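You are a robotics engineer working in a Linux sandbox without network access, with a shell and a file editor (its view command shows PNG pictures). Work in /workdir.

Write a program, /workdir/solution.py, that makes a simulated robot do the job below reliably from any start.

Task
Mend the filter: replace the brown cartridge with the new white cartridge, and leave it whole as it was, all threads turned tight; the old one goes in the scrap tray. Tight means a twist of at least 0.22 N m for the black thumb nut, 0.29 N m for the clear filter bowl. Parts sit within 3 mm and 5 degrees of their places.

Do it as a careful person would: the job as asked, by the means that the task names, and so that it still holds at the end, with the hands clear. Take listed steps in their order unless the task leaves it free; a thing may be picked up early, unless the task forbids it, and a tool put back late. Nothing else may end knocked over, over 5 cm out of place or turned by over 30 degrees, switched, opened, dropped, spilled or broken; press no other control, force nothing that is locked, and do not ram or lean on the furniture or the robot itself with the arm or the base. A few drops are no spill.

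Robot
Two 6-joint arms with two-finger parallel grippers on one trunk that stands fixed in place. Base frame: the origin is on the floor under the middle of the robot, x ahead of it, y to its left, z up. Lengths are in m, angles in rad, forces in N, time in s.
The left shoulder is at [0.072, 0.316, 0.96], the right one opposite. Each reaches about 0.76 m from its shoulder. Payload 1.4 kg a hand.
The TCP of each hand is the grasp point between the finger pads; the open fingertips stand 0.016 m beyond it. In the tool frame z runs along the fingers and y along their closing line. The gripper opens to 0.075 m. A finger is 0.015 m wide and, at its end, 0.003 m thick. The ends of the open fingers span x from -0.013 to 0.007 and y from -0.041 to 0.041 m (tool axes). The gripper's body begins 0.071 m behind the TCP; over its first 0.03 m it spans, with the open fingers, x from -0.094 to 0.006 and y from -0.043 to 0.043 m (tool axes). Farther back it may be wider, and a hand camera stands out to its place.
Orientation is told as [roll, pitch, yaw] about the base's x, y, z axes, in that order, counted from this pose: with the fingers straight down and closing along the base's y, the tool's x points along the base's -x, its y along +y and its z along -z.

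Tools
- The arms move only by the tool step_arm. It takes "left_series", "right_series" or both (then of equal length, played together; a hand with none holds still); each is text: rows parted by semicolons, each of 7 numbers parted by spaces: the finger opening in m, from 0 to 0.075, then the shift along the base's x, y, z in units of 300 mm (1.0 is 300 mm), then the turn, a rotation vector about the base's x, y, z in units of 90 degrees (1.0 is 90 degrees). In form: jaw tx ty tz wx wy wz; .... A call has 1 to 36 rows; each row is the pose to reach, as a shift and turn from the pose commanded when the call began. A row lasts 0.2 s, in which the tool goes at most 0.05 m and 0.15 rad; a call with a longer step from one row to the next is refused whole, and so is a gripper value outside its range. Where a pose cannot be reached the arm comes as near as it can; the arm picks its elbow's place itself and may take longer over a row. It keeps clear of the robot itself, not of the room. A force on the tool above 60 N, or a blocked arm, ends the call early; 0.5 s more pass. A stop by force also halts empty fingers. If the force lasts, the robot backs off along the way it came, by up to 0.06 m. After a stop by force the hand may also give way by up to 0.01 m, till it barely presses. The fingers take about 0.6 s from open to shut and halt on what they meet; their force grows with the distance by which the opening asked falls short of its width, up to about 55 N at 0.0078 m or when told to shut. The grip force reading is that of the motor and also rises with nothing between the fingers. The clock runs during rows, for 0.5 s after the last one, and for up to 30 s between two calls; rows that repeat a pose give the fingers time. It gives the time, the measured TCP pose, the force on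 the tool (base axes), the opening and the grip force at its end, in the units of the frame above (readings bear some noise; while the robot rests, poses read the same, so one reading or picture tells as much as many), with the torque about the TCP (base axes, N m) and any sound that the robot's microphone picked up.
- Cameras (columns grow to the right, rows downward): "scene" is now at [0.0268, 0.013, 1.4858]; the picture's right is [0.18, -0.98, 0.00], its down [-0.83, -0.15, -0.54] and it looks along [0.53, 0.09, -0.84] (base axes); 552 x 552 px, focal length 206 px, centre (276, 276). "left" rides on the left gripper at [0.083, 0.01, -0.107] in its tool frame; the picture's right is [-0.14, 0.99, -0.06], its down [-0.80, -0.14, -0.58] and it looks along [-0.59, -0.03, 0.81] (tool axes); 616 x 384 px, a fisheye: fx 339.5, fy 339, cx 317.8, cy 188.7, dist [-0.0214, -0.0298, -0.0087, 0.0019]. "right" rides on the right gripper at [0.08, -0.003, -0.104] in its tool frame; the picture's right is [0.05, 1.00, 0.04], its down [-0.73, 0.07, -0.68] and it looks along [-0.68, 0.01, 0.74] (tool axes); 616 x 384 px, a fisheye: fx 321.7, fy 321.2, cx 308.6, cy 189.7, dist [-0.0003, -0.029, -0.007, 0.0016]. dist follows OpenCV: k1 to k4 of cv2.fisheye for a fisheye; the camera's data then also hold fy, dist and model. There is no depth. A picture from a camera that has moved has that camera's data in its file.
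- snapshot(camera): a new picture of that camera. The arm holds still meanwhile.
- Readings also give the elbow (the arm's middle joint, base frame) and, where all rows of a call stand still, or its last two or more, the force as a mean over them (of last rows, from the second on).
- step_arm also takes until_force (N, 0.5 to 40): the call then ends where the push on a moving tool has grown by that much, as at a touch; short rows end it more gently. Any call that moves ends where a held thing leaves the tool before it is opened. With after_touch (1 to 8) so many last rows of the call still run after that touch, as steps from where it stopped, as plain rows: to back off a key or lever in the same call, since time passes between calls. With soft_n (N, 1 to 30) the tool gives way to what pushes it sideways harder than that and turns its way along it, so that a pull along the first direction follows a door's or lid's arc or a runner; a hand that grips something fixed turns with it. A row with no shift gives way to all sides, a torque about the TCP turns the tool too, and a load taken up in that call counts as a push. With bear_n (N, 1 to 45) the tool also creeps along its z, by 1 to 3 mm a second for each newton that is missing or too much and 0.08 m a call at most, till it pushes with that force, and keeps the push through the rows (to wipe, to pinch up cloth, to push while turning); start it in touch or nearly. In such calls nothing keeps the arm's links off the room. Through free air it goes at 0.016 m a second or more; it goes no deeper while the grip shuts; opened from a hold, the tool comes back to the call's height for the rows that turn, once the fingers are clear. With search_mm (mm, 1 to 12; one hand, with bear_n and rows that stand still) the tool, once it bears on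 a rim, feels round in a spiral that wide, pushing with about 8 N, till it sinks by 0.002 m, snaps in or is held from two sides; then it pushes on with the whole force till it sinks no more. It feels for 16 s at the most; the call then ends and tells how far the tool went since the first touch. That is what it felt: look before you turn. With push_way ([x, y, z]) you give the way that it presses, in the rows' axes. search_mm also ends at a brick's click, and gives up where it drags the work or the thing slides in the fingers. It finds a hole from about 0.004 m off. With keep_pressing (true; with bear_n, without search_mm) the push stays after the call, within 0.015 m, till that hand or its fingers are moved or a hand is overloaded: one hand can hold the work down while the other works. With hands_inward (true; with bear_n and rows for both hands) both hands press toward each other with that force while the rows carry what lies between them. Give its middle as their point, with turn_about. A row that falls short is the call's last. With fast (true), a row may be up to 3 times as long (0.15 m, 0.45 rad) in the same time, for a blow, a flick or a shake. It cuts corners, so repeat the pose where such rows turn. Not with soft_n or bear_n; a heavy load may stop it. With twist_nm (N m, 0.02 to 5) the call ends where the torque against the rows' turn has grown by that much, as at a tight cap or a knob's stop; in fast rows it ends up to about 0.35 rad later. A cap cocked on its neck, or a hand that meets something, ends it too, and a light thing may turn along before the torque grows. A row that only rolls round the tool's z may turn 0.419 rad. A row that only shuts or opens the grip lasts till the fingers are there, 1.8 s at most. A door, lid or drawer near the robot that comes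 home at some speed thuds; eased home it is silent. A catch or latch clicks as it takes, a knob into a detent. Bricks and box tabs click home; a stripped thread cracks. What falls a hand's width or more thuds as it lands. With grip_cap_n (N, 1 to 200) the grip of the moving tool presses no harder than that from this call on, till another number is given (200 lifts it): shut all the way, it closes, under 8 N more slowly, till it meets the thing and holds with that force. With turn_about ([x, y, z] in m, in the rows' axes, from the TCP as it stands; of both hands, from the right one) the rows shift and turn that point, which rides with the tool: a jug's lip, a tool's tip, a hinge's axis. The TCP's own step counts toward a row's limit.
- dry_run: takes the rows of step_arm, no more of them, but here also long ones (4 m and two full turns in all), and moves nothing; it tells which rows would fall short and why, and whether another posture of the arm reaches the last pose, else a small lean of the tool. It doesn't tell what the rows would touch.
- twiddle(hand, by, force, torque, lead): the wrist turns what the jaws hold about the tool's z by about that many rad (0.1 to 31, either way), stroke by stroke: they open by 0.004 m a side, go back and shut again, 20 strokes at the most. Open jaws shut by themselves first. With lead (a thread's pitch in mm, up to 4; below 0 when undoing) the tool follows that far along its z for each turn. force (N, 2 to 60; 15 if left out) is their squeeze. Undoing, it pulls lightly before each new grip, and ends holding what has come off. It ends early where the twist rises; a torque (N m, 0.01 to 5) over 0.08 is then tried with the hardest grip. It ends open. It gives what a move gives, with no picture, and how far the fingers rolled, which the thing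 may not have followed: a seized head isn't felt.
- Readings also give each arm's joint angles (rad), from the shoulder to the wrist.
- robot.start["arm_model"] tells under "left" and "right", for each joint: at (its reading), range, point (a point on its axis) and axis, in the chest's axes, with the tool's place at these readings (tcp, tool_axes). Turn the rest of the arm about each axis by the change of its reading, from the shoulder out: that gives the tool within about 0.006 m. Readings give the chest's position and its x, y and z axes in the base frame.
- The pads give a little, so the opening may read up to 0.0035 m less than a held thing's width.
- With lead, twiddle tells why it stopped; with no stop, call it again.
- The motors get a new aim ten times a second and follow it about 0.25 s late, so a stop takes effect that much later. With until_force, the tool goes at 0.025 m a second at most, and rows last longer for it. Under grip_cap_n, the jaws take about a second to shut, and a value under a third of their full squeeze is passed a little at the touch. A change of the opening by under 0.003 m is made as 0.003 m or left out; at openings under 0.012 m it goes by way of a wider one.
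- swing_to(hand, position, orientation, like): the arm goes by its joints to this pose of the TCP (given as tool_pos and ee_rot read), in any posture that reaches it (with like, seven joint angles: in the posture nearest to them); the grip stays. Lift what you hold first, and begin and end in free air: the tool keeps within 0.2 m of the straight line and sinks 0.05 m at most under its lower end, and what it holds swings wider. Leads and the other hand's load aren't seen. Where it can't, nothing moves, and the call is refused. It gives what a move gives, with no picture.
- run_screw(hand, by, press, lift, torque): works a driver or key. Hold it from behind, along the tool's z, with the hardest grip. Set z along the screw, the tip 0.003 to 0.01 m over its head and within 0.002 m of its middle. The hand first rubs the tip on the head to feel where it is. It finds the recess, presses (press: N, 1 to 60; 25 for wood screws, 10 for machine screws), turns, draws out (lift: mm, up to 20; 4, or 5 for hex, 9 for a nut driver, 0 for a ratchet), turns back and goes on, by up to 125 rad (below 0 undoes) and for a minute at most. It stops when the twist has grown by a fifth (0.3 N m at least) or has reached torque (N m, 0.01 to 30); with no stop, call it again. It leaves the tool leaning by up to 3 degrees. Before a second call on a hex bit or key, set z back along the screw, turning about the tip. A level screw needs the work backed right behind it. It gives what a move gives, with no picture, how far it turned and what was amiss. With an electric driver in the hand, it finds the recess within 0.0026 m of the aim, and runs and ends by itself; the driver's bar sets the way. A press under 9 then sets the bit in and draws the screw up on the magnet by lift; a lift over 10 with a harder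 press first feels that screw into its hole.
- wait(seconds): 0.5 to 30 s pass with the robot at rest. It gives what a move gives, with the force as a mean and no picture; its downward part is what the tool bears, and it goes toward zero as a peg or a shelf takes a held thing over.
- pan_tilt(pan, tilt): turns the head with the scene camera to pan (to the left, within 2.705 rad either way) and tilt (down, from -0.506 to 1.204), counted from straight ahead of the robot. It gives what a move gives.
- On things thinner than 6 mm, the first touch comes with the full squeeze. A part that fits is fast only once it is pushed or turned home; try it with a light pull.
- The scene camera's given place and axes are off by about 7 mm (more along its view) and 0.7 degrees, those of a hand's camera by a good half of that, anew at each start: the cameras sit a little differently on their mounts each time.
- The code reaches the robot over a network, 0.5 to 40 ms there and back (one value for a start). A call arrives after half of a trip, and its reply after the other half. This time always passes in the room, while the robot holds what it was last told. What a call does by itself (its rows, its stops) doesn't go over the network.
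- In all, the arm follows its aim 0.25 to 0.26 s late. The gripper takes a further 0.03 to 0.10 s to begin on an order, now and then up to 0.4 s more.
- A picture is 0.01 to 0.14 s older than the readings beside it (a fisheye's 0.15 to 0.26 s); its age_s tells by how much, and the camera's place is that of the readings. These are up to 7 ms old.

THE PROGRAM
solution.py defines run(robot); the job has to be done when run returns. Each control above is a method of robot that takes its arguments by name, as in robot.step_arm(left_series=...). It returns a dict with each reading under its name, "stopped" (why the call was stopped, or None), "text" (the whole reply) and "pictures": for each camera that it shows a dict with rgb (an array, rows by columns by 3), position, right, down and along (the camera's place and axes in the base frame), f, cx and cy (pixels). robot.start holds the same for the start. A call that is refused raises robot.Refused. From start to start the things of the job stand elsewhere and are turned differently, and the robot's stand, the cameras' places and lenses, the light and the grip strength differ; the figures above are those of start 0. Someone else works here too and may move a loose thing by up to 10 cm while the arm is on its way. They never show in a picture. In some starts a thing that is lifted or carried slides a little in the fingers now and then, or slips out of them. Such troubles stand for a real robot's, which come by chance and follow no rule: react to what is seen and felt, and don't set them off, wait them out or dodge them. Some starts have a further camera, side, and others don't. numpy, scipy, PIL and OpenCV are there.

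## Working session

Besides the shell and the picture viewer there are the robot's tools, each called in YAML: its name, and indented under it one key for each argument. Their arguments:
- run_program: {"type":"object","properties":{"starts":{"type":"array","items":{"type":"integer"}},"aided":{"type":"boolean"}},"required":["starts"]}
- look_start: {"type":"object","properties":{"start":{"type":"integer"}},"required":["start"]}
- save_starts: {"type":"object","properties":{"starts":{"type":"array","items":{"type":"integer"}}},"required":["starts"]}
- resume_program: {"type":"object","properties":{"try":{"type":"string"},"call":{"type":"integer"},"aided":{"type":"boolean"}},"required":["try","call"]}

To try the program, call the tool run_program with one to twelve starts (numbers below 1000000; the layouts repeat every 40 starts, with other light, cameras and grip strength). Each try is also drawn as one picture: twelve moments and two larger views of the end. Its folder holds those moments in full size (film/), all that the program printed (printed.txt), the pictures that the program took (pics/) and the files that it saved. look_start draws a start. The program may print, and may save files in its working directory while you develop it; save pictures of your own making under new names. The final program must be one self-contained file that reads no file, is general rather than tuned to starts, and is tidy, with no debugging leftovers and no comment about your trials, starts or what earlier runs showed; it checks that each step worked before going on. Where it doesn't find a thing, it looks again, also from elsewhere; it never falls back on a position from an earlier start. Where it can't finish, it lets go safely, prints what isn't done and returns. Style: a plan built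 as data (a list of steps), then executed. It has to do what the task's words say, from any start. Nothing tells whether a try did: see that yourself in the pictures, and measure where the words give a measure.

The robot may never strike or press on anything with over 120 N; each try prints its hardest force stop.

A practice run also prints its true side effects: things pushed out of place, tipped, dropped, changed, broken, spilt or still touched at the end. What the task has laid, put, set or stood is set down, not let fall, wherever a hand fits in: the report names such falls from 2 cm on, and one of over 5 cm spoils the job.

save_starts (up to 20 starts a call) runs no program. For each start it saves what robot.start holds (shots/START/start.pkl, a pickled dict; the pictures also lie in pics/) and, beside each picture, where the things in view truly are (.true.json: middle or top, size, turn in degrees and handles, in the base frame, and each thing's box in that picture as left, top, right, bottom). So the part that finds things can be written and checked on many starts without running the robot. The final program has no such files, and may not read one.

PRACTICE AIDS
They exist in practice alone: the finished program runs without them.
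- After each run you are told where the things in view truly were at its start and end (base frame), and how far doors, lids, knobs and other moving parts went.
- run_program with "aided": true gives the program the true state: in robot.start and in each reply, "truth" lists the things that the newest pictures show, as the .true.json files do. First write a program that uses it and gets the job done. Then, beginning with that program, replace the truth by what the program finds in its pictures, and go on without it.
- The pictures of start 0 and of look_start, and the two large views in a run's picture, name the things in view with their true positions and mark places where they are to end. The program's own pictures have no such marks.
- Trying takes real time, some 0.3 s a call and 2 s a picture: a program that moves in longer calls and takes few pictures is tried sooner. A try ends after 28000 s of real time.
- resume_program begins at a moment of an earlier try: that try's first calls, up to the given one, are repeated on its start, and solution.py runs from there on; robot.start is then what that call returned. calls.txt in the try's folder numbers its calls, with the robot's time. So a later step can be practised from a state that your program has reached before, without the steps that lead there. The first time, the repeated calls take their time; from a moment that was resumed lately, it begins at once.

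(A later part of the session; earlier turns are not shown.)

```bash
cd /workdir && ls && wc -l src/*.py
```

```text
an1.py
an2.py
ba.py
ba2.py
blob.py
build.py
dev.py
devlib.py
e1.py
e2.py
e3.py
e4.py
e5.py
e6.py
e_.py
ed.py
fing.py
fing2.py
geo.py
jl.py
lg.py
lib0.py
lint.py
lk.sh
mont.py
pics
q1.py
q2.py
q3.py
q4.py
q5.py
replay.py
res.py
runs
scenes.py
shots
sm.sh
solution.py
src
st.py
start0
sub.py
summ.py
t1.py
t10.py
t11.py
t12.py
t13.py
t2.py
t3.py
t4.py
t5.py
t6.py
t7.py
t8.py
t9.py
tb.sh
top.py
tr.py
trace.py
truths.py
tune.py
v
x1.py
   204 src/a_base.py
   154 src/b_model.py
   187 src/c_belief.py
   141 src/d_sight.py
   204 src/e_arm.py
   187 src/f_bench.py
   158 src/g_room.py
   240 src/h_plan.py
   222 src/i_look.py
   219 src/j_carry.py
   171 src/k_screw.py
   237 src/l_steps.py
    47 src/m_run.py
     7 src/z_run.py
  2378 total
```

```bash
cd /workdir && cat src/g_room.py src/h_plan.py
```

```text
# --------------------------------------------------------------------------
# Keeping clear of things
# --------------------------------------------------------------------------

# Spheres (x, y, z, radius) that fill a finger, the rest of a hand, and the parts.
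FINGER_SPHERES = np.array([[0.0, 0.002, 0.01, 0.007], [-0.003, 0.004, -0.01, 0.009], [-0.02, 0.004, -0.012, 0.009],
                           *([x, 0.008, -0.032, 0.012] for x in (-0.005, -0.037)),
                           *([x, 0.012, -0.057, 0.015] for x in (-0.008, -0.035, -0.062, -0.09))])
HAND_SPHERES = np.array([*([x, y, -0.08, 0.019] for x in (-0.01, -0.044, -0.078) for y in (-0.027, 0.0, 0.027)),
                         *([-0.044, 0.0, z, 0.033] for z in (-0.115, -0.145, -0.175)),
                         [0.02, 0.0, -0.124, 0.014], [0.055, 0.0, -0.124, 0.014]])
CAMERA_SPHERE = [[0.0, 0.0, -0.013, 0.021]]
WRIST = np.array([-0.044, 0.0, -0.166])
CARTRIDGE_SPHERES = [[0, 0, 0.016, 0.022], [0, 0, 0.044, 0.023]]
PART_SPHERES = {
    "head": [*([x, y, 0.016, 0.018] for x in (-0.015, 0.015) for y in (-0.02, 0.02)),
             [0, 0, 0.08, 0.008], [0, 0, 0.106, 0.008]],
    "ports": [[side * x, 0, 0.0165, radius] for side in (1, -1) for x, radius in ((0.041, 0.018), (0.057, 0.014))],
    "old": CARTRIDGE_SPHERES,
    "new": CARTRIDGE_SPHERES,
    "nut": [[0, 0, 0.009, 0.015]],
    "bowl": [[0, 0, z, 0.032] for z in (0.022, 0.047, 0.073)],
}
ROOMY = 0.025  # a clearance that needs no thought
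STRAIGHT_ELBOW = 0.38
PARKED = np.array([0.0, -0.7, 1.7, 0.57, 1.57, 0.0])  # high up, out of the scene camera's view of the table


def placed_spheres(pose, spheres):
    spheres = np.reshape(spheres, (-1, 4))
    return np.c_[apply(pose, spheres[:, :3]), spheres[:, 3]]


def part_spheres(belief, name):
    return placed_spheres(belief.pose(name), PART_SPHERES[name])


def arm_spheres(arm, joints, gap, held=()):
    """Those of the hand, then two for the wrist and six each for the forearm and the upper arm."""
    _, points, axes = arm.chain.links(joints)
    tool = arm.belief.tool(arm.side, None, joints)
    fingers = [(FINGER_SPHERES + [0, gap / 2, 0, 0]) * [1, side, 1, 1] for side in (1, -1)]
    hand = np.vstack([*fingers, HAND_SPHERES, placed_spheres(arm.belief.mounts[arm.side], CAMERA_SPHERE), *held])
    wrist = apply(tool, WRIST)
    elbow = points[2] + 0.05 * np.cross(unit(points[3] - points[2]), axes[2])
    outward = unit(axes[4] * (axes[4] @ (points[4] - points[5])))
    links = [(wrist + 0.055 * outward, wrist + 0.085 * outward, 2), (points[3], elbow, 6), (points[2], points[1], 6)]
    return np.vstack([placed_spheres(tool, hand)] + [np.linspace([*a, 0.04], [*b, 0.04], n) for a, b, n in links])


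def bulk(arm):
    return arm_spheres(arm, arm.joints, arm.gap)


def gap_between(spheres, others):
    return (norm(spheres[:, None, :3] - others[:, :3]) - spheres[:, 3:] - others[:, 3]).min()


def cover(picture, spheres):
    """Mark in a picture what some spheres hide."""
    spheres = placed_spheres(inverse(picture.pose), spheres)
    around = np.vstack([EYE, -EYE, unit(np.mgrid[-1:2:2, -1:2:2, -1:2:2].reshape(3, -1).T)])
    for *centre, radius in spheres[spheres[:, 2] > 2 * spheres[:, 3]]:
        pixels = picture.pixels(centre + around * (radius + 0.03 * centre[2]))
        cv2.fillConvexPoly(picture.covered, cv2.convexHull(pixels.astype(np.int32)), 1)


class Obstacles:
    """All that one arm, with what it holds, has to keep clear of."""

    def __init__(self, rig, arm, ignore=()):
        belief, other = rig.belief, rig.other(arm)
        self.arm, self.bench, self.table = arm, rig.bench, belief.table
        self.bodies = [] if other in ignore else [bulk(other)]
        self.held = []
        for name in SHAPES:
            if name in belief.borne_by(arm.side):
                self.held.append(placed_spheres(inverse(arm.pose), part_spheres(belief, name)))
            elif name not in ignore:
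                self.bodies.append(part_spheres(belief, name))

    def clearances(self, joints, gap):
        """The arm's distance from each obstacle."""
        spheres, upper_arm = np.split(arm_spheres(self.arm, joints, gap, self.held), [-6])
        x, y, z, radius = spheres.T
        height = z - self.table
        blocks = [(-1, height),
                  (look_up(self.bench.from_tray, spheres) - 0.01, height - TRAY_RIM),
                  (look_up(self.bench.from_mat, spheres), height - MAT_TOP),
                  (look_up(self.bench.from_leaflet, spheres) + 0.25 * height - 0.01, height - LEAFLET_HEIGHT),
                  (look_up(self.bench.from_walls, spheres), -1),
                  (np.maximum(x - PLATE[0], np.abs(y) - PLATE[1]) - 0.024, z - PLATE[2] - 0.023)]
        return np.array([(np.maximum(beside, above) - radius).min() for beside, above in blocks]
                        + [gap_between(spheres, body) for body in self.bodies] + [gap_between(spheres[:-8], upper_arm)])

    def strain(self, poses, gap):
        """How near some tool poses come to the joints' limits and to obstacles; 1 and more is too near."""
        worst, joints = 0.0, None
        for pose in poses:
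            joints = self.arm.solve(pose, joints)
            if joints is None:
                return np.inf
            spare = np.r_[joints - self.arm.chain.low, self.arm.chain.high - joints, joints[2] - STRAIGHT_ELBOW]
            nearness = np.r_[1.2 - spare / 0.25, 1 - self.clearances(joints, gap)[1:] / ROOMY,
                             [0.9 - norm(joints - posture) for posture in self.arm.shunned]]
            worst = max(worst, norm(np.maximum(nearness, 0)) + 0.02 * joints[5] ** 2)
        return worst

    def route(self, goal):
        """Joint readings from where the arm is to a goal, lifted over or led around what stands between."""
        arm, stride = self.arm, 0.07 if self.held else 0.12
        needed = np.minimum(ROOMY, np.minimum(*(self.clearances(end, arm.spread) for end in (arm.joints, goal))))
        routes = []
        for corners in self.detours(goal):
            path = [joints for a, b in zip(corners, corners[1:])
                    for joints in np.linspace(a, b, int(np.ceil(np.abs(b - a).max() / stride)) + 1)[1:]] or [goal]
            lack = max((needed - self.clearances(joints, arm.spread)).max() for joints in path)
            if lack < 0.003:
                return path
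            routes.append((lack, path))
        lack, path = min(routes, key=lambda route: route[0])
        if lack > ROOMY - 0.005:
            raise Trouble(f"the {arm.side} arm finds no free way")
        return path

    def detours(self, goal):
        """The corners of ever higher ways, on which the arm's base turns all along, only last or only first."""
        ends = self.arm.joints, goal
        for lift in (0.0, 0.02, 0.05, 0.09, 0.14, 0.22):
            floor = min(self.arm.chain.forward(end)[2, 3] for end in ends) + lift
            first, last = (self.raised(end, floor) for end in ends)
            for by_way_of in (first, np.r_[first[0], last[1:]], np.r_[last[0], first[1:]]):
                yield [ends[0], first, by_way_of, last, goal]

    def raised(self, joints, height):
        """The posture lifted to a height, with the tool tipped outward as far as it has to be."""
        pose, _, axes = self.arm.chain.links(joints)
        for pitch in np.arange(0, 1.2, 0.15) if height > pose[2, 3] else ():
            higher = self.arm.chain.solve(frame(turn(-pitch * axes[1]) @ pose[:3, :3], [*pose[:2, 3], height]), joints)
            if higher is not None and higher[2] > STRAIGHT_ELBOW:
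                return higher
        return joints


def travel(rig, arm, pose):
    """Take a tool to a pose by a way that is clear, and come to rest."""
    arm.learn(rig.follow(arm, Obstacles(rig, arm).route(arm.stretch_to(pose)), rest=3))


def is_parked(arm):
    return np.abs(arm.joints - PARKED).max() < 0.1


def park(rig, arm):
    if not is_parked(arm):
        rig.follow(arm, Obstacles(rig, arm).route(PARKED))


# --------------------------------------------------------------------------
# Choosing grips and places
# --------------------------------------------------------------------------

# height: of the TCP over the part's foot; beyond: how far past the TCP the fingers hold it
Grip = namedtuple("Grip", "height width opening force beyond", defaults=(0.0,))
GRIPS = {
    "head": Grip(0.105, 0.0548, OPEN, 40),
    "bowl": Grip(0.078, 0.0548, 0.072, 35),
    "nut": Grip(0.019, 0.0266, 0.044, 35, 0.01),
    "old": Grip(0.048, 0.0378, 0.062, 20),
    "new": Grip(0.046, 0.0378, 0.062, 20),
}
# length: from tight to free; squeeze: of the fingers while the part only has to run; torque: to tighten it with
Thread = namedtuple("Thread", "pitch length squeeze torque")
THREADS = {"nut": Thread(0.00125, 0.0078, 20, 0.52), "bowl": Thread(0.003, 0.009, 12, 0.65)}
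GRIP_LINE = np.array([-0.003, 0.0, 0.0])  # the middle of the pads, from the TCP
SEATS = {"bowl": 0.0334, "nut": 0.1027, "old": 0.0446, "new": 0.0446}  # over the head's foot
PORT_OPENING = 0.036
FAR = 0.6  # from an arm's base; farther out, its hand has to be pitched too much for fine work
ROD_TIP = 0.1137
NUT_TOP = 0.118
YAWS = np.linspace(-1.8, 1.8, 13)  # of a hand, from its arm's bearing


def grip_for(belief, name):
    """The whole filter is taken by its bowl, or by its nut while the bowl is off."""
    if name == "head" and belief.parents["bowl"] != "head":
        return GRIPS["nut"]._replace(height=SEATS["nut"] + GRIPS["nut"].height)
    return GRIPS[name]


def grip_pose(point, yaw, pitch=0.0):
    axes = pointing(yaw, pitch)
    return frame(axes, point - axes @ GRIP_LINE)


def backed(pose, distance):
    return shifted(pose, -distance * pose[:3, 2])


def hand_on(belief, name, pose, yaw, pitch=0.0):
    """The grip on a part that has a pose, with the fingertips clear of the table."""
    grip = grip_for(belief, name)
    point = apply(pose, UP * (grip.height - grip.beyond) * belief.size)
    point[2] = max(point[2], belief.table + 0.0185 + 0.005 * abs(pitch) - grip.beyond)
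    return backed(grip_pose(point, yaw, pitch), grip.beyond)


def resting(belief, name, rotation, spot):
    """The pose of a part that is turned any way and touches the ground under its middle."""
    rise, radius = abs(rotation[2, 2]), max(solid.radius for solid in SHAPES[name])
    height = length(name) / 2 * rise + radius * norm(rotation[:2, 2])
    return frame(rotation, spot + (UP * height - rotation[:, 2] * length(name) / 2) * belief.size)


def stretch(arm, points):
    return norm(points[..., :2] - arm.chain.base[:2])


def bearing(arm, point):
    return heading(point[:2] - arm.chain.base[:2])


def slant_side(rig, head):
    """The side of the ports on which the right arm stands: 1 for their right, -1 for their left."""
    return np.sign(wrapped(bearing(rig.right, head[:3, 3]) - heading(head[:3, 0])))


def port_pose(rig, head):
    """The grip on the port along the head's x, leaning away so that the other hand can turn above it."""
    port = head[:3, 0]
    slant = turn(port * np.radians(30) * slant_side(rig, head)) @ UP
    axes = np.array([-port, np.cross(slant, port), -slant]).T @ turn([0, np.radians(20), 0])
    return frame(axes, apply(head, np.array([0.06, 0, 0.0165]) * rig.belief.size) - axes @ [-0.002, 0, 0.009])


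def sweep(rig, head):
    """The yaws between which the left hand can turn over the head while the right one holds it."""
    middle = wrapped(heading(head[:3, 0]) + 1.78 * slant_side(rig, head))
    return middle - 0.9, min(middle + 0.9, bearing(rig.left, head[:3, 3]) + 1.8)


def easiest(choices, strain, what, drawback):
    """The choice with the least of both drawback and strain; the latter takes long to reckon."""
    drawbacks = [drawback(choice) for choice in choices] if callable(drawback) else drawback
    least, best = 3.0, None
    for index in np.argsort(drawbacks, kind="stable"):
        if drawbacks[index] < least and (cost := np.hypot(drawbacks[index], strain(choices[index]))) < least:
            least, best = cost, choices[index]
    if best is None:
        raise Trouble(f"there is no room for {what}")
    return best


def short_of(wanted, values):
    return np.maximum(0.0, 1 - values / wanted)


def free_spots(rig, arm, margin):
    """Places on the bare table that a hand may reach from above."""
    spots = GRID[::3, ::3].reshape(-1, 2)
    spots = spots[(rig.bench.bare(spots) > margin) & (np.abs(stretch(arm, spots) - 0.37) < 0.14)]
    return np.c_[spots, np.full(len(spots), rig.belief.table)]


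def holder_points(rig, head):
    """Points along the right arm when it holds the head."""
    tips, camera, wrist = apply(port_pose(rig, head), [[0, 0, 0], rig.belief.mounts["right"][:3, 3], WRIST])
    return [tips, camera, *np.linspace(wrist, rig.right.chain.base, 7)]


def parking_drawbacks(rig, spots, head, others):
    """How ill some places suit a loose part: it is to stand near the head, but clear of it and of other points."""
    def distance(points):
        return norm(spots[:, None, :2] - np.array(points)[:, :2]).min(1)

    ports = apply(head, np.linspace([-0.05, 0, 0], [0.05, 0, 0], 5))
    return norm(np.stack([1.5 * short_of(0.15, look_up(rig.bench.from_edges, spots)),
                          1.5 * short_of(0.07, rig.bench.bare(spots)),
                          4 * short_of(0.1, look_up(rig.bench.from_walls, spots)),
                          3 * short_of(0.12, distance([head[:3, 3], *others])),
                          25 * short_of(0.072, distance([*ports, *others])),
                          np.maximum(0, stretch(rig.left, spots) - 0.48) / 0.04,
                          1.2 * np.maximum(0, unit(head[:3, 3] - spots) @ level(bearing(rig.right, head[:3, 3]))),
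                          3 * norm(spots - head[:3, 3])], -1))


def choose_station(rig):
    """Where and how to stand the head so that both hands can work on it, with room for its parts beside it."""
    left, right = (Obstacles(rig, arm, [rig.other(arm), *SHAPES]) for arm in (rig.left, rig.right))
    bench, now, spots = rig.bench, rig.belief.point("head"), free_spots(rig, rig.left, 0.045)

    def drawback(head):
        spot, holder = head[:3, 3], holder_points(rig, head)
        for_nut = spots[parking_drawbacks(rig, spots, head, holder).argmin()]
        return norm(np.r_[2 * short_of(0.11, look_up(bench.from_edges, spot)),
                          short_of(0.1, bench.bare(spot)),
                          4 * short_of(0.05, bench.bare(apply(head, [[-0.06, 0, 0], [0.06, 0, 0]])).min()),
                          3 * short_of(1.8, np.ptp(sweep(rig, head))),
                          max(0, stretch(rig.right, spot) - 0.6) / 0.1,
                          1.5 * max(0, parking_drawbacks(rig, spots, head, [*holder, for_nut]).min() - 0.6),
                          2 * norm(spot - now)])

    def strain(head):
        spot, hold, (first, last) = head[:3, 3], port_pose(rig, head), sweep(rig, head)
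        turning = [grip_pose(spot + UP * 0.135, yaw) for yaw in np.linspace(first, last - 0.2, 5)]
        return np.hypot(right.strain([hold, backed(hold, 0.06)], PORT_OPENING),
                        left.strain(turning + [grip_pose(spot + UP * 0.21, last - 0.2)], OPEN))

    heads = [frame(turn(UP * (bearing(rig.right, spot) + lag)), spot)
             for spot in spots[stretch(rig.right, spots) < 0.71] for lag in (-2.05, -1.8, 1.8, 2.05)]
    return easiest(heads, strain, "working on the filter", drawback)


def choose_parking(rig, arm, name):
    """A place for a loose part; the bowl leaves the best one to the nut."""
    belief, obstacles = rig.belief, Obstacles(rig, arm, [name])
    head, spots = belief.pose("head"), free_spots(rig, arm, 0.04)
    others = [belief.middle(other) for other, parent in belief.parents.items() if parent == "table" and other != name]
    if name in THREADS:
        others += holder_points(rig, head)
    if name == "bowl" and belief.parents["nut"] == "head":
        others.append(choose_parking(rig, arm, "nut"))
    obstacles.held = []

    def strain(spot):
        hands = [hand_on(belief, name, frame(EYE, spot), bearing(arm, spot) + yaw) for yaw in YAWS[2::4]]
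        return min(obstacles.strain([hand, backed(hand, 0.06)], GRIPS[name].opening) for hand in hands)

    return easiest(spots, strain, f"setting the {TITLES[name]} down", parking_drawbacks(rig, spots, head, others))


def over_head(belief, name, foot):
    return name != "head" and norm((foot - belief.point("head"))[:2]) < 0.02


def lift_needed(belief, name, foot):
    """How far a part with its foot at a point has to rise before it can go sideways."""
    if over_head(belief, name, foot):
        return belief.point("head", NUT_TOP if name == "bowl" else ROD_TIP)[2] + 0.012 - foot[2]
    return 0.018


def fit_for_work(name, pitch):
    """Whether a part can be fitted on the head by a hand that is pitched so against it."""
    return -0.12 < pitch < (0.12 if name in THREADS else 1.1)


def choose_grip(rig, arm, name, goal):
    """The yaw and pitch at which to take a part so that it can be brought to a goal as well."""
    belief, grip = rig.belief, grip_for(rig.belief, name)
    ends = [belief.pose(name), goal]

    @lru_cache(None)
    def strain_at(end, yaw, pitch):
        foot = ends[end][:3, 3]
        whole = "head" if over_head(belief, name, foot) else name
        hand = hand_on(belief, name, ends[end], bearing(arm, foot) + yaw, pitch)
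        poses = [hand, backed(hand, 0.05), shifted(hand, UP * lift_needed(belief, name, foot))]
        return Obstacles(rig, arm, [name, whole, *belief.borne_by(whole)]).strain(poses, grip.opening)

    def strain(choice):
        yaw, pitch = choice
        start, end = (heading(pose[:3, 0]) - bearing(arm, pose[:3, 3]) for pose in ends)
        later = [yaw + wrapped(end - start)] if name == "head" else YAWS
        return np.hypot(strain_at(0, yaw, pitch), min(2.0, *(strain_at(1, each, pitch) for each in later)))

    choices = [(yaw, pitch) for yaw in YAWS for pitch in 0.15 * np.arange(-3, 7)]
    drawbacks = [1.5 * max(pitch, 0) + 0.9 * (not fit_for_work(name, pitch)) for _, pitch in choices]
    yaw, pitch = easiest(choices, strain, f"taking the {TITLES[name]}", drawbacks)
    return bearing(arm, belief.point(name)) + yaw, pitch


def carrying(arm, name, pose, yaw=None):
    """The tool pose that brings a held part to a pose, or to the same turned so that the hand has a yaw."""
    tool = pose @ inverse(arm.belief.pose(name)) @ arm.pose
    return tool if yaw is None else spun(tool, pose[:3, 3], yaw - yaw_of(tool))


def choose_yaw(rig, arm, name, goal):
    """The hand's yaw for bringing a held part to a goal; only for the head is it not free."""
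    belief, foot = rig.belief, goal[:3, 3]
    if name == "head":
        return None
    obstacles = Obstacles(rig, arm, ["head", *belief.borne_by("head")] if over_head(belief, name, foot) else [])

    def strain(yaw):
        hand = carrying(arm, name, goal, yaw)
        return obstacles.strain([shifted(hand, UP * (lift_needed(belief, name, foot) + 0.01)), backed(hand, 0.05)],
                                GRIPS[name].opening)

    def drawback(yaw):
        """A part that is left lying is best taken up again when its top points at the arm."""
        axis = turn(UP * (yaw - yaw_of(carrying(arm, name, goal)))) @ goal[:3, 2]
        return 0.1 * abs(yaw - yaw_of(arm.pose)) + 0.5 * (norm(axis[:2]) + axis @ level(bearing(arm, foot)))

    return easiest(bearing(arm, foot) + YAWS, strain, f"placing the {TITLES[name]}", drawback)
```

```bash
cd /workdir && cat src/j_carry.py src/k_screw.py
```

```text
# --------------------------------------------------------------------------
# Picking up and setting down
# --------------------------------------------------------------------------

FILTER_WEIGHT = 7.0
STEEPEST = (-0.58, 0.8)  # how far a hand near the table can pitch either way


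def holds(arm, name):
    width = grip_for(arm.belief, name).width * arm.belief.size
    return abs(arm.gap - width) < 0.004 and arm.jaw < arm.gap - 0.0005


def holds_port(rig):
    return rig.right.jaw == 0 and not rig.right.part and 0.02 < rig.right.gap / rig.belief.size < 0.028


def close_on(rig, arm, name):
    belief = rig.belief
    if name == "head" and not belief.has_home:
        belief.mark_home()
    rig.set_jaw(arm, 0.0, GRIPS[name].force)
    if not holds(arm, name):
        rig.lost.add(name)
        raise Trouble(f"the {TITLES[name]} is not between the fingers")
    belief.hang(name, arm.side)
    belief.loosen(name, GRIPPED)
    arm.burden = PULL * FILTER_WEIGHT * (name == "head")


def check_grip(rig, arm, name, *others):
    """See how a part sits in the fingers by now, and make up for how far it has sunk."""
    belief, before = rig.belief, rig.belief.point(name)
    if not holds(arm, name):
        raise Trouble(f"the {TITLES[name]} has slipped out")
    belief.loosen(name, SLID / 10)
    check(rig, arm, name, *others)
    sunk = (before - belief.point(name))[2]
    if sunk > 0.006:
        rig.reach(arm, shifted(arm.pose, UP * sunk), stride=0.012)


def straddle(rig, arm, name, yaw, pitch=0.0):
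    """Bring the open fingers around a part."""
    belief = rig.belief
    whole = "head" if belief.parents[name] == "head" else name
    look = check if belief.upright(name) else missing  # a fallen part may show only its end

    def seen_grip():
        look(rig, arm, whole)
        hand = hand_on(belief, name, belief.pose(name), yaw, pitch)
        if norm(offset(planned, hand)[:3]) > 0.015:
            rig.lost.add(whole)
            raise Trouble(f"the {TITLES[whole]} has moved")
        return hand

    planned = hand_on(belief, name, belief.pose(name), yaw, pitch)
    arm.jaw = max(arm.jaw, GRIPS[name].opening)
    travel(rig, arm, backed(planned, 0.05))
    hand, arm.jaw = seen_grip(), GRIPS[name].opening
    if norm(offset(planned, hand)[:3]) > 0.004:
        rig.reach(arm, backed(hand, 0.045))
        hand = seen_grip()
    rig.reach(arm, hand, 0.002, 0.015)
    hand = seen_grip()
    if norm(offset(arm.pose, hand)[:3]) > 0.002:
        rig.reach(arm, hand, 0.0015)


def lift(rig, arm, name):
    belief, foot = rig.belief, rig.belief.point(name)
    pose, height = arm.pose, lift_needed(belief, name, foot)
    if over_head(belief, name, foot):
        pose = carrying(arm, name, frame(EYE, [*belief.point("head")[:2], foot[2]]), yaw_of(pose))
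    if height > 0.003:
        rig.reach(arm, shifted(pose, UP * height), 0.0025, 0.012)


def take(rig, arm, name, goal):
    """Have a part in the hand and free of what it sat on, in a grip that will do at the goal."""
    if arm.part != name:
        straddle(rig, arm, name, *choose_grip(rig, arm, name, goal))
        close_on(rig, arm, name)
    lift(rig, arm, name)
    check_grip(rig, arm, name)


def bring_over(rig, arm, name, goal, height):
    """Carry a part to a height over its goal, and tell the hand's yaw."""
    yaw = choose_yaw(rig, arm, name, goal)
    travel(rig, arm, carrying(arm, name, shifted(goal, UP * height), yaw))
    return yaw


def lower(rig, arm, name, goal, yaw):
    """Lower a part towards its goal till something bears it, and tell how far over the goal that is."""
    while arm.burden.any():
        arm.burden = np.maximum(arm.burden - 3 * PULL, 0)
        rig.glide(arm, carrying(arm, name, goal, yaw), 0.004)
    for depth in (0.005, 0.01, 0.015, 0.02, 0.025):
        rig.glide(arm, carrying(arm, name, shifted(goal, -UP * depth), yaw), 0.006, rest=2)
        height = rig.belief.point(name)[2] - goal[2, 3]
        if height + depth > 0.003:
            return height
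    raise Trouble(f"nothing bears the {TITLES[name]}")


def release(rig, arm, opening):
    """Open the fingers and draw them back from whatever is between them."""
    arm.burden = NO_LOAD
    rig.relax(arm)
    spheres = placed_spheres(inverse(arm.pose), np.vstack([part_spheres(rig.belief, name) for name in SHAPES]))
    depths = [0.7 * radius - z for x, y, z, radius in spheres if abs(x + 0.02) < 0.04 and abs(y) < 0.03 and z > -0.06]
    clear = backed(arm.pose, 0.03 + max([0.02, *depths]))
    rig.set_jaw(arm, opening)
    rig.glide(arm, clear, 0.015, rest=3)


def set_down(rig, arm, name, goal, yaw):
    """Stand a part that hovers over its goal on it."""
    belief = rig.belief
    check_grip(rig, arm, name)
    rig.reach(arm, carrying(arm, name, shifted(goal, UP * 0.008), yaw), stride=0.015)
    if lower(rig, arm, name, goal, yaw) > 0.007:
        belief.loosen(name, 2 * SLID)
        check(rig, arm, name)
    if belief.point(name)[2] - goal[2, 3] > 0.007:
        rig.bench.bar(goal[:3, 3])
        raise Trouble(f"something lies where the {TITLES[name]} is to stand")
    belief.hang(name, "table")
    belief.reset(name, [goal[2, 3] - belief.table, 0, 0], [0.002 * (name != "head"), 0, 0], [2, 3, 4])
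    belief.loosen(name, NUDGED)
    release(rig, arm, GRIPS[name].opening)
    check(rig, arm, name)


def shift_part(rig, arm, name, goal):
    take(rig, arm, name, goal)
    goal = shifted(goal, UP * (rig.belief.table - goal[2, 3]))
    set_down(rig, arm, name, goal, bring_over(rig, arm, name, goal, 0.018))


def take_for_fitting(rig, arm, name, goal):
    """Take a part that is to go on the head; if it sits ill in the hand, set it down and take it anew."""
    take(rig, arm, name, goal)
    slid = norm(rig.belief.point(name, GRIPS[name].height) - apply(arm.pose, GRIP_LINE))
    if slid > 0.2 * GRIPS[name].width or not fit_for_work(name, rig.belief.get(name)[4]):
        shift_part(rig, arm, name, frame(EYE, choose_parking(rig, arm, name)))
        take(rig, arm, name, goal)


def lose(rig, name):
    """Note that a part has left the hand, and is to be sought under it."""
    belief = rig.belief
    belief.put(name, "table", [*belief.middle(name)[:2], 0, 0, 0, heading(belief.pose(name)[:3, 0])], ROUGHLY)
    rig.lost.add(name)


def lay_down(rig, arm, tip=0.0):
    """Lay what a hand holds on the bare table by feel, pitched by an angle about the fingers' closing line."""
    belief, name = rig.belief, arm.part
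    rotation = turn(-tip * arm.pose[:3, 1]) @ belief.pose(name)[:3, :3]
    spot = rig.station[:3, 3] if name == "head" else choose_parking(rig, arm, name)
    goal = resting(belief, name, rotation, spot)
    lift(rig, arm, name)
    lower(rig, arm, name, goal, bring_over(rig, arm, name, goal, 0.025))
    lose(rig, name)
    release(rig, arm, GRIPS[name].opening)


def turn_up(rig, arm, name):
    """Give a fallen part a quarter turn towards upright, or else bring it to where that can be done."""
    belief, obstacles = rig.belief, Obstacles(rig, arm, [name])
    pose = belief.pose(name)
    if abs(pose[2, 2]) < 0.7:
        ways = [(heading(pose[:3, 2]), *STEEPEST), (heading(-pose[:3, 2]), *STEEPEST[::-1])]
    else:
        ways = [(bearing(arm, pose[:3, 3]) + yaw, *pitches) for yaw in YAWS for pitches in (STEEPEST, STEEPEST[::-1])]
    ways += [(yaw, pitch, pitch) for yaw, _, _ in ways for pitch in (0.0, 0.4)]

    def strain(way):
        hand = hand_on(belief, name, pose, *way[:2])
        return obstacles.strain([hand, backed(hand, 0.05)], GRIPS[name].opening)

    yaw, first, last = easiest(ways, strain, f"standing the {TITLES[name]} up", lambda way: 1.2 * (way[1] == way[2]))
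    straddle(rig, arm, name, yaw, first)
    close_on(rig, arm, name)
    lay_down(rig, arm, last - first)


def recover(rig, arm, name):
    """Find a part if it is lost, and stand it up if it has fallen over."""
    belief = rig.belief
    for _ in range(6):
        if arm.part == name and (name in rig.lost or not belief.upright(name)):
            lay_down(rig, arm)
        if name in rig.lost:
            find(rig, arm, name)
        if belief.upright(name):
            return
        turn_up(rig, arm, name)
    raise Trouble(f"the {TITLES[name]} does not stay upright")


def on_head(belief, height):
    return frame(EYE, belief.point("head", height))


def centre_over_head(rig, arm, name, height, yaw, within):
    """Hold a part at a height on the head's axis, as both hands' cameras see it."""
    belief = rig.belief
    for slack in (0.0003, 0.0006, 0.0009, 0.0011, 0.0013):
        rig.reach(arm, carrying(arm, name, on_head(belief, height), yaw), within, 0.012)
        check_from_both_sides(rig, arm, name, "head")
        if norm((belief.point(name) - belief.point("head"))[:2]) < within + slack:
            return
    raise Trouble(f"the {TITLES[name]} does not come over the middle of the head")


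# --------------------------------------------------------------------------
# Turning threads: the left hand turns, the right one holds the head
# --------------------------------------------------------------------------

SEATED = 0.2  # a twist in N m that a running thread does not give
NEARLY_HOME = 0.004  # a part that stops higher over its seat has not run down its thread


def arc(point, first, last, rise=0.0, step=0.3):
    """Poses of the hand that turn it about the upright line through a point."""
    shares = np.linspace(0, 1, int(abs(last - first) / step) + 2)[1:]
    return [grip_pose(point + UP * rise * share, first + (last - first) * share) for share in shares]


def twist(rig):
    """The clockwise torque of the left hand, by its wrist's give and by the motors, whichever is less."""
    arm = rig.left
    clockwise = -arm.chain.links(arm.joints)[2][5, 2]
    torques = np.array([clockwise * STIFFNESS[5] * (arm.aim - arm.joints)[5], rig.reply["left_torque"][2]])
    friction = np.array([STIFFNESS[5] * arm.trail[5], 0.08])
    return min(torques - np.clip(torques, -friction, friction), key=abs)


def height_over_head(belief, name):
    return (belief.point(name) - belief.point("head"))[2] / belief.size


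def thread_height(belief, name):
    """How far a part is over its seat."""
    return height_over_head(belief, name) - SEATS[name]


def note_turn(belief, name, angle):
    travel_along = THREADS[name].pitch * angle / (2 * np.pi)
    height = np.clip(thread_height(belief, name) + travel_along, -0.001, THREADS[name].length + 0.002)
    belief.mean[belief.slots[name][2]] = SEATS[name] + height
    belief.loosen(name, [0, 0, travel_along, 0, 0, 0])
    belief.loosen("head", NUDGED / 3)


def may_have_caught(belief, name):
    return over_head(belief, name, belief.point(name)) and thread_height(belief, name) < THREADS[name].length + 0.012


def note_caught(belief, name):
    height = SEATS[name] + min(thread_height(belief, name), THREADS[name].length)
    belief.put(name, "head", [0, 0, height, 0, 0, 0], RAISED / 2)


def stroke(rig, name, first, last, squeeze, rise, pull, step=0.3):
    """Open, swing to one yaw, close and turn to another; tell how far the hand has risen in the turn."""
    arm, point = rig.left, rig.belief.point(name, GRIPS[name].height)
    back = arm.path(arc(point, yaw_of(arm.pose), first))
    swing = [arm.aim] + arm.aims(back)
    for joints in back:
        arm.pass_through(joints)
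    turning = arm.aims(arm.path(arc(point, first, last, rise, step)), PULL * pull)
    aims = swing + swing[-1:] * 4 + turning + turning[-1:] * 2
    jaws = [GRIPS[name].opening] * (len(swing) + 1) + [0.0] * (len(turning) + 5)
    rig.play(arm, aims, jaws, fast=True, grip_cap_n=squeeze)
    if not holds_port(rig):
        raise Trouble("the head has slipped from the right hand")
    if not holds(arm, name):
        lose(rig, name)
        raise Trouble(f"the {TITLES[name]} is not between the fingers")
    note_turn(rig.belief, name, last - first)
    return arm.pose[2, 3] - point[2]


def comes_off(rig, name):
    """Try whether the gripped part follows the hand up, or is fast on the head."""
    belief, arm, start, holder = rig.belief, rig.left, rig.left.pose, rig.right.pose
    rig.set_jaw(arm, 0.0, GRIPS[name].force)
    for pull, least in ((0.008, 0.0025), (0.016, 0.009)):
        rig.glide(arm, shifted(start, UP * pull), 0.004, rest=3)
        if offset(start, arm.pose)[2] < least or offset(holder, rig.right.pose)[2] > 0.0015:
            rig.relax(arm)
            note_caught(belief, name)
            return False
    if arm.part != name:
        belief.put(name, "left", [-GRIP_LINE[0], 0, -GRIPS[name].height * belief.size, 0, 0, 0], GRIPPED + RAISED)
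    return True


def unscrew(rig, name):
    """Turn a part back, pulling lightly, till it is free in the hand."""
    belief, arm, thread = rig.belief, rig.left, THREADS[name]
    first, last = sweep(rig, belief.pose("head"))
    straddle(rig, arm, name, first)
    stuck = True
    for count in range(int(4 * np.pi * thread.length / thread.pitch / (last - first))):
        if stuck and thread_height(belief, name) < NEARLY_HOME:
            rise = stroke(rig, name, first, last, HARDEST, 0.003, 3.0, 0.08)
        else:
            if stuck:  # a part that has dropped back on its thread locks till it is turned in
                stroke(rig, name, last, first, thread.squeeze, 0.0, -1.5)
            rise = stroke(rig, name, first, last, thread.squeeze, 0.003, 3.0)
        stuck = twist(rig) < -SEATED
        if rise > 0.0038 and comes_off(rig, name):
            return
        if count % 4 == 0 or stuck:
            belief.loosen("head", NUDGED)
            check(rig, arm, "head")
    raise Trouble(f"the {TITLES[name]} does not come off")


def start_thread(rig, name):
    """Set a part squarely on its thread and give it a first turn."""
    belief, arm, thread = rig.belief, rig.left, THREADS[name]
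    last, first = sweep(rig, belief.pose("head"))
    top = SEATS[name] + thread.length
    take_for_fitting(rig, arm, name, on_head(belief, top))
    clear = lift_needed(belief, name, belief.point("head")) / belief.size
    before = shifted(on_head(belief, clear), -0.05 * level(bearing(arm, belief.point("head"))))
    travel(rig, arm, carrying(arm, name, before, first - 0.2))
    check_grip(rig, arm, name, "head")
    centre_over_head(rig, arm, name, clear - 0.002, first - 0.2, 0.002)
    centre_over_head(rig, arm, name, top + 0.008, first, 0.0009)
    rig.glide(arm, carrying(arm, name, on_head(belief, top - 0.001), first), 0.003, -3 * PULL, rest=2)
    start, axis = arm.pose, belief.point("head")
    turning = [spun(start, axis, angle) for angle in np.linspace(0, last - first, 15)[1:]]
    rig.follow(arm, arm.path(turning), -4 * PULL, rest=3)
    belief.loosen("head", NUDGED / 3)
    belief.loosen(name, GRIPPED)
    check_from_both_sides(rig, arm, name, "head")
    if height_over_head(belief, name) > top + 0.0012 and comes_off(rig, name):
        raise Trouble(f"the {TITLES[name]} has not caught its thread")
    note_caught(belief, name)


def run_down(rig, name):
    """Turn a part down to its seat, in a grip so light that it slips there."""
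    belief, arm, thread = rig.belief, rig.left, THREADS[name]
    last, first = sweep(rig, belief.pose("head"))
    for count in range(int(3 * np.pi * thread.length / thread.pitch / (first - last))):
        stroke(rig, name, first, last, thread.squeeze, thread.pitch * (last - first) / (2 * np.pi), -1.5 * (count < 3))
        if twist(rig) > SEATED:
            break
        if count % 4 == 3:
            check(rig, arm, "head")
    rig.relax(arm)
    rig.set_jaw(arm, GRIPS[name].opening)


def looks_seated(rig, name):
    rig.belief.loosen("head", NUDGED)
    check_from_both_sides(rig, rig.left, "head", name)
    return thread_height(rig.belief, name) < NEARLY_HOME


def tighten(rig, name):
    """Turn a part on in the hardest grip, little by little, till its twist is well over what is asked."""
    belief, arm, thread = rig.belief, rig.left, THREADS[name]
    last, first = sweep(rig, belief.pose("head"))
    for _ in range(8):
        yaw = first - 0.03
        stroke(rig, name, first, yaw, HARDEST, 0.0, 0.0)
        point, firm = belief.point(name, GRIPS[name].height), 0
        while yaw > last and firm < 2:
            step = np.clip((thread.torque - twist(rig)) / 4, 0.025, 0.12)
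            rig.follow(arm, arm.path([grip_pose(point, yaw - step)]), rest=2)
            yaw, firm = yaw - step, firm + 1 if twist(rig) > thread.torque else 0
        rig.relax(arm)
        note_turn(belief, name, yaw - first)
        belief.loosen("head", NUDGED)
        if firm == 2:
            return
        check(rig, arm, "head")
    raise Trouble(f"the {TITLES[name]} does not get tight")
```

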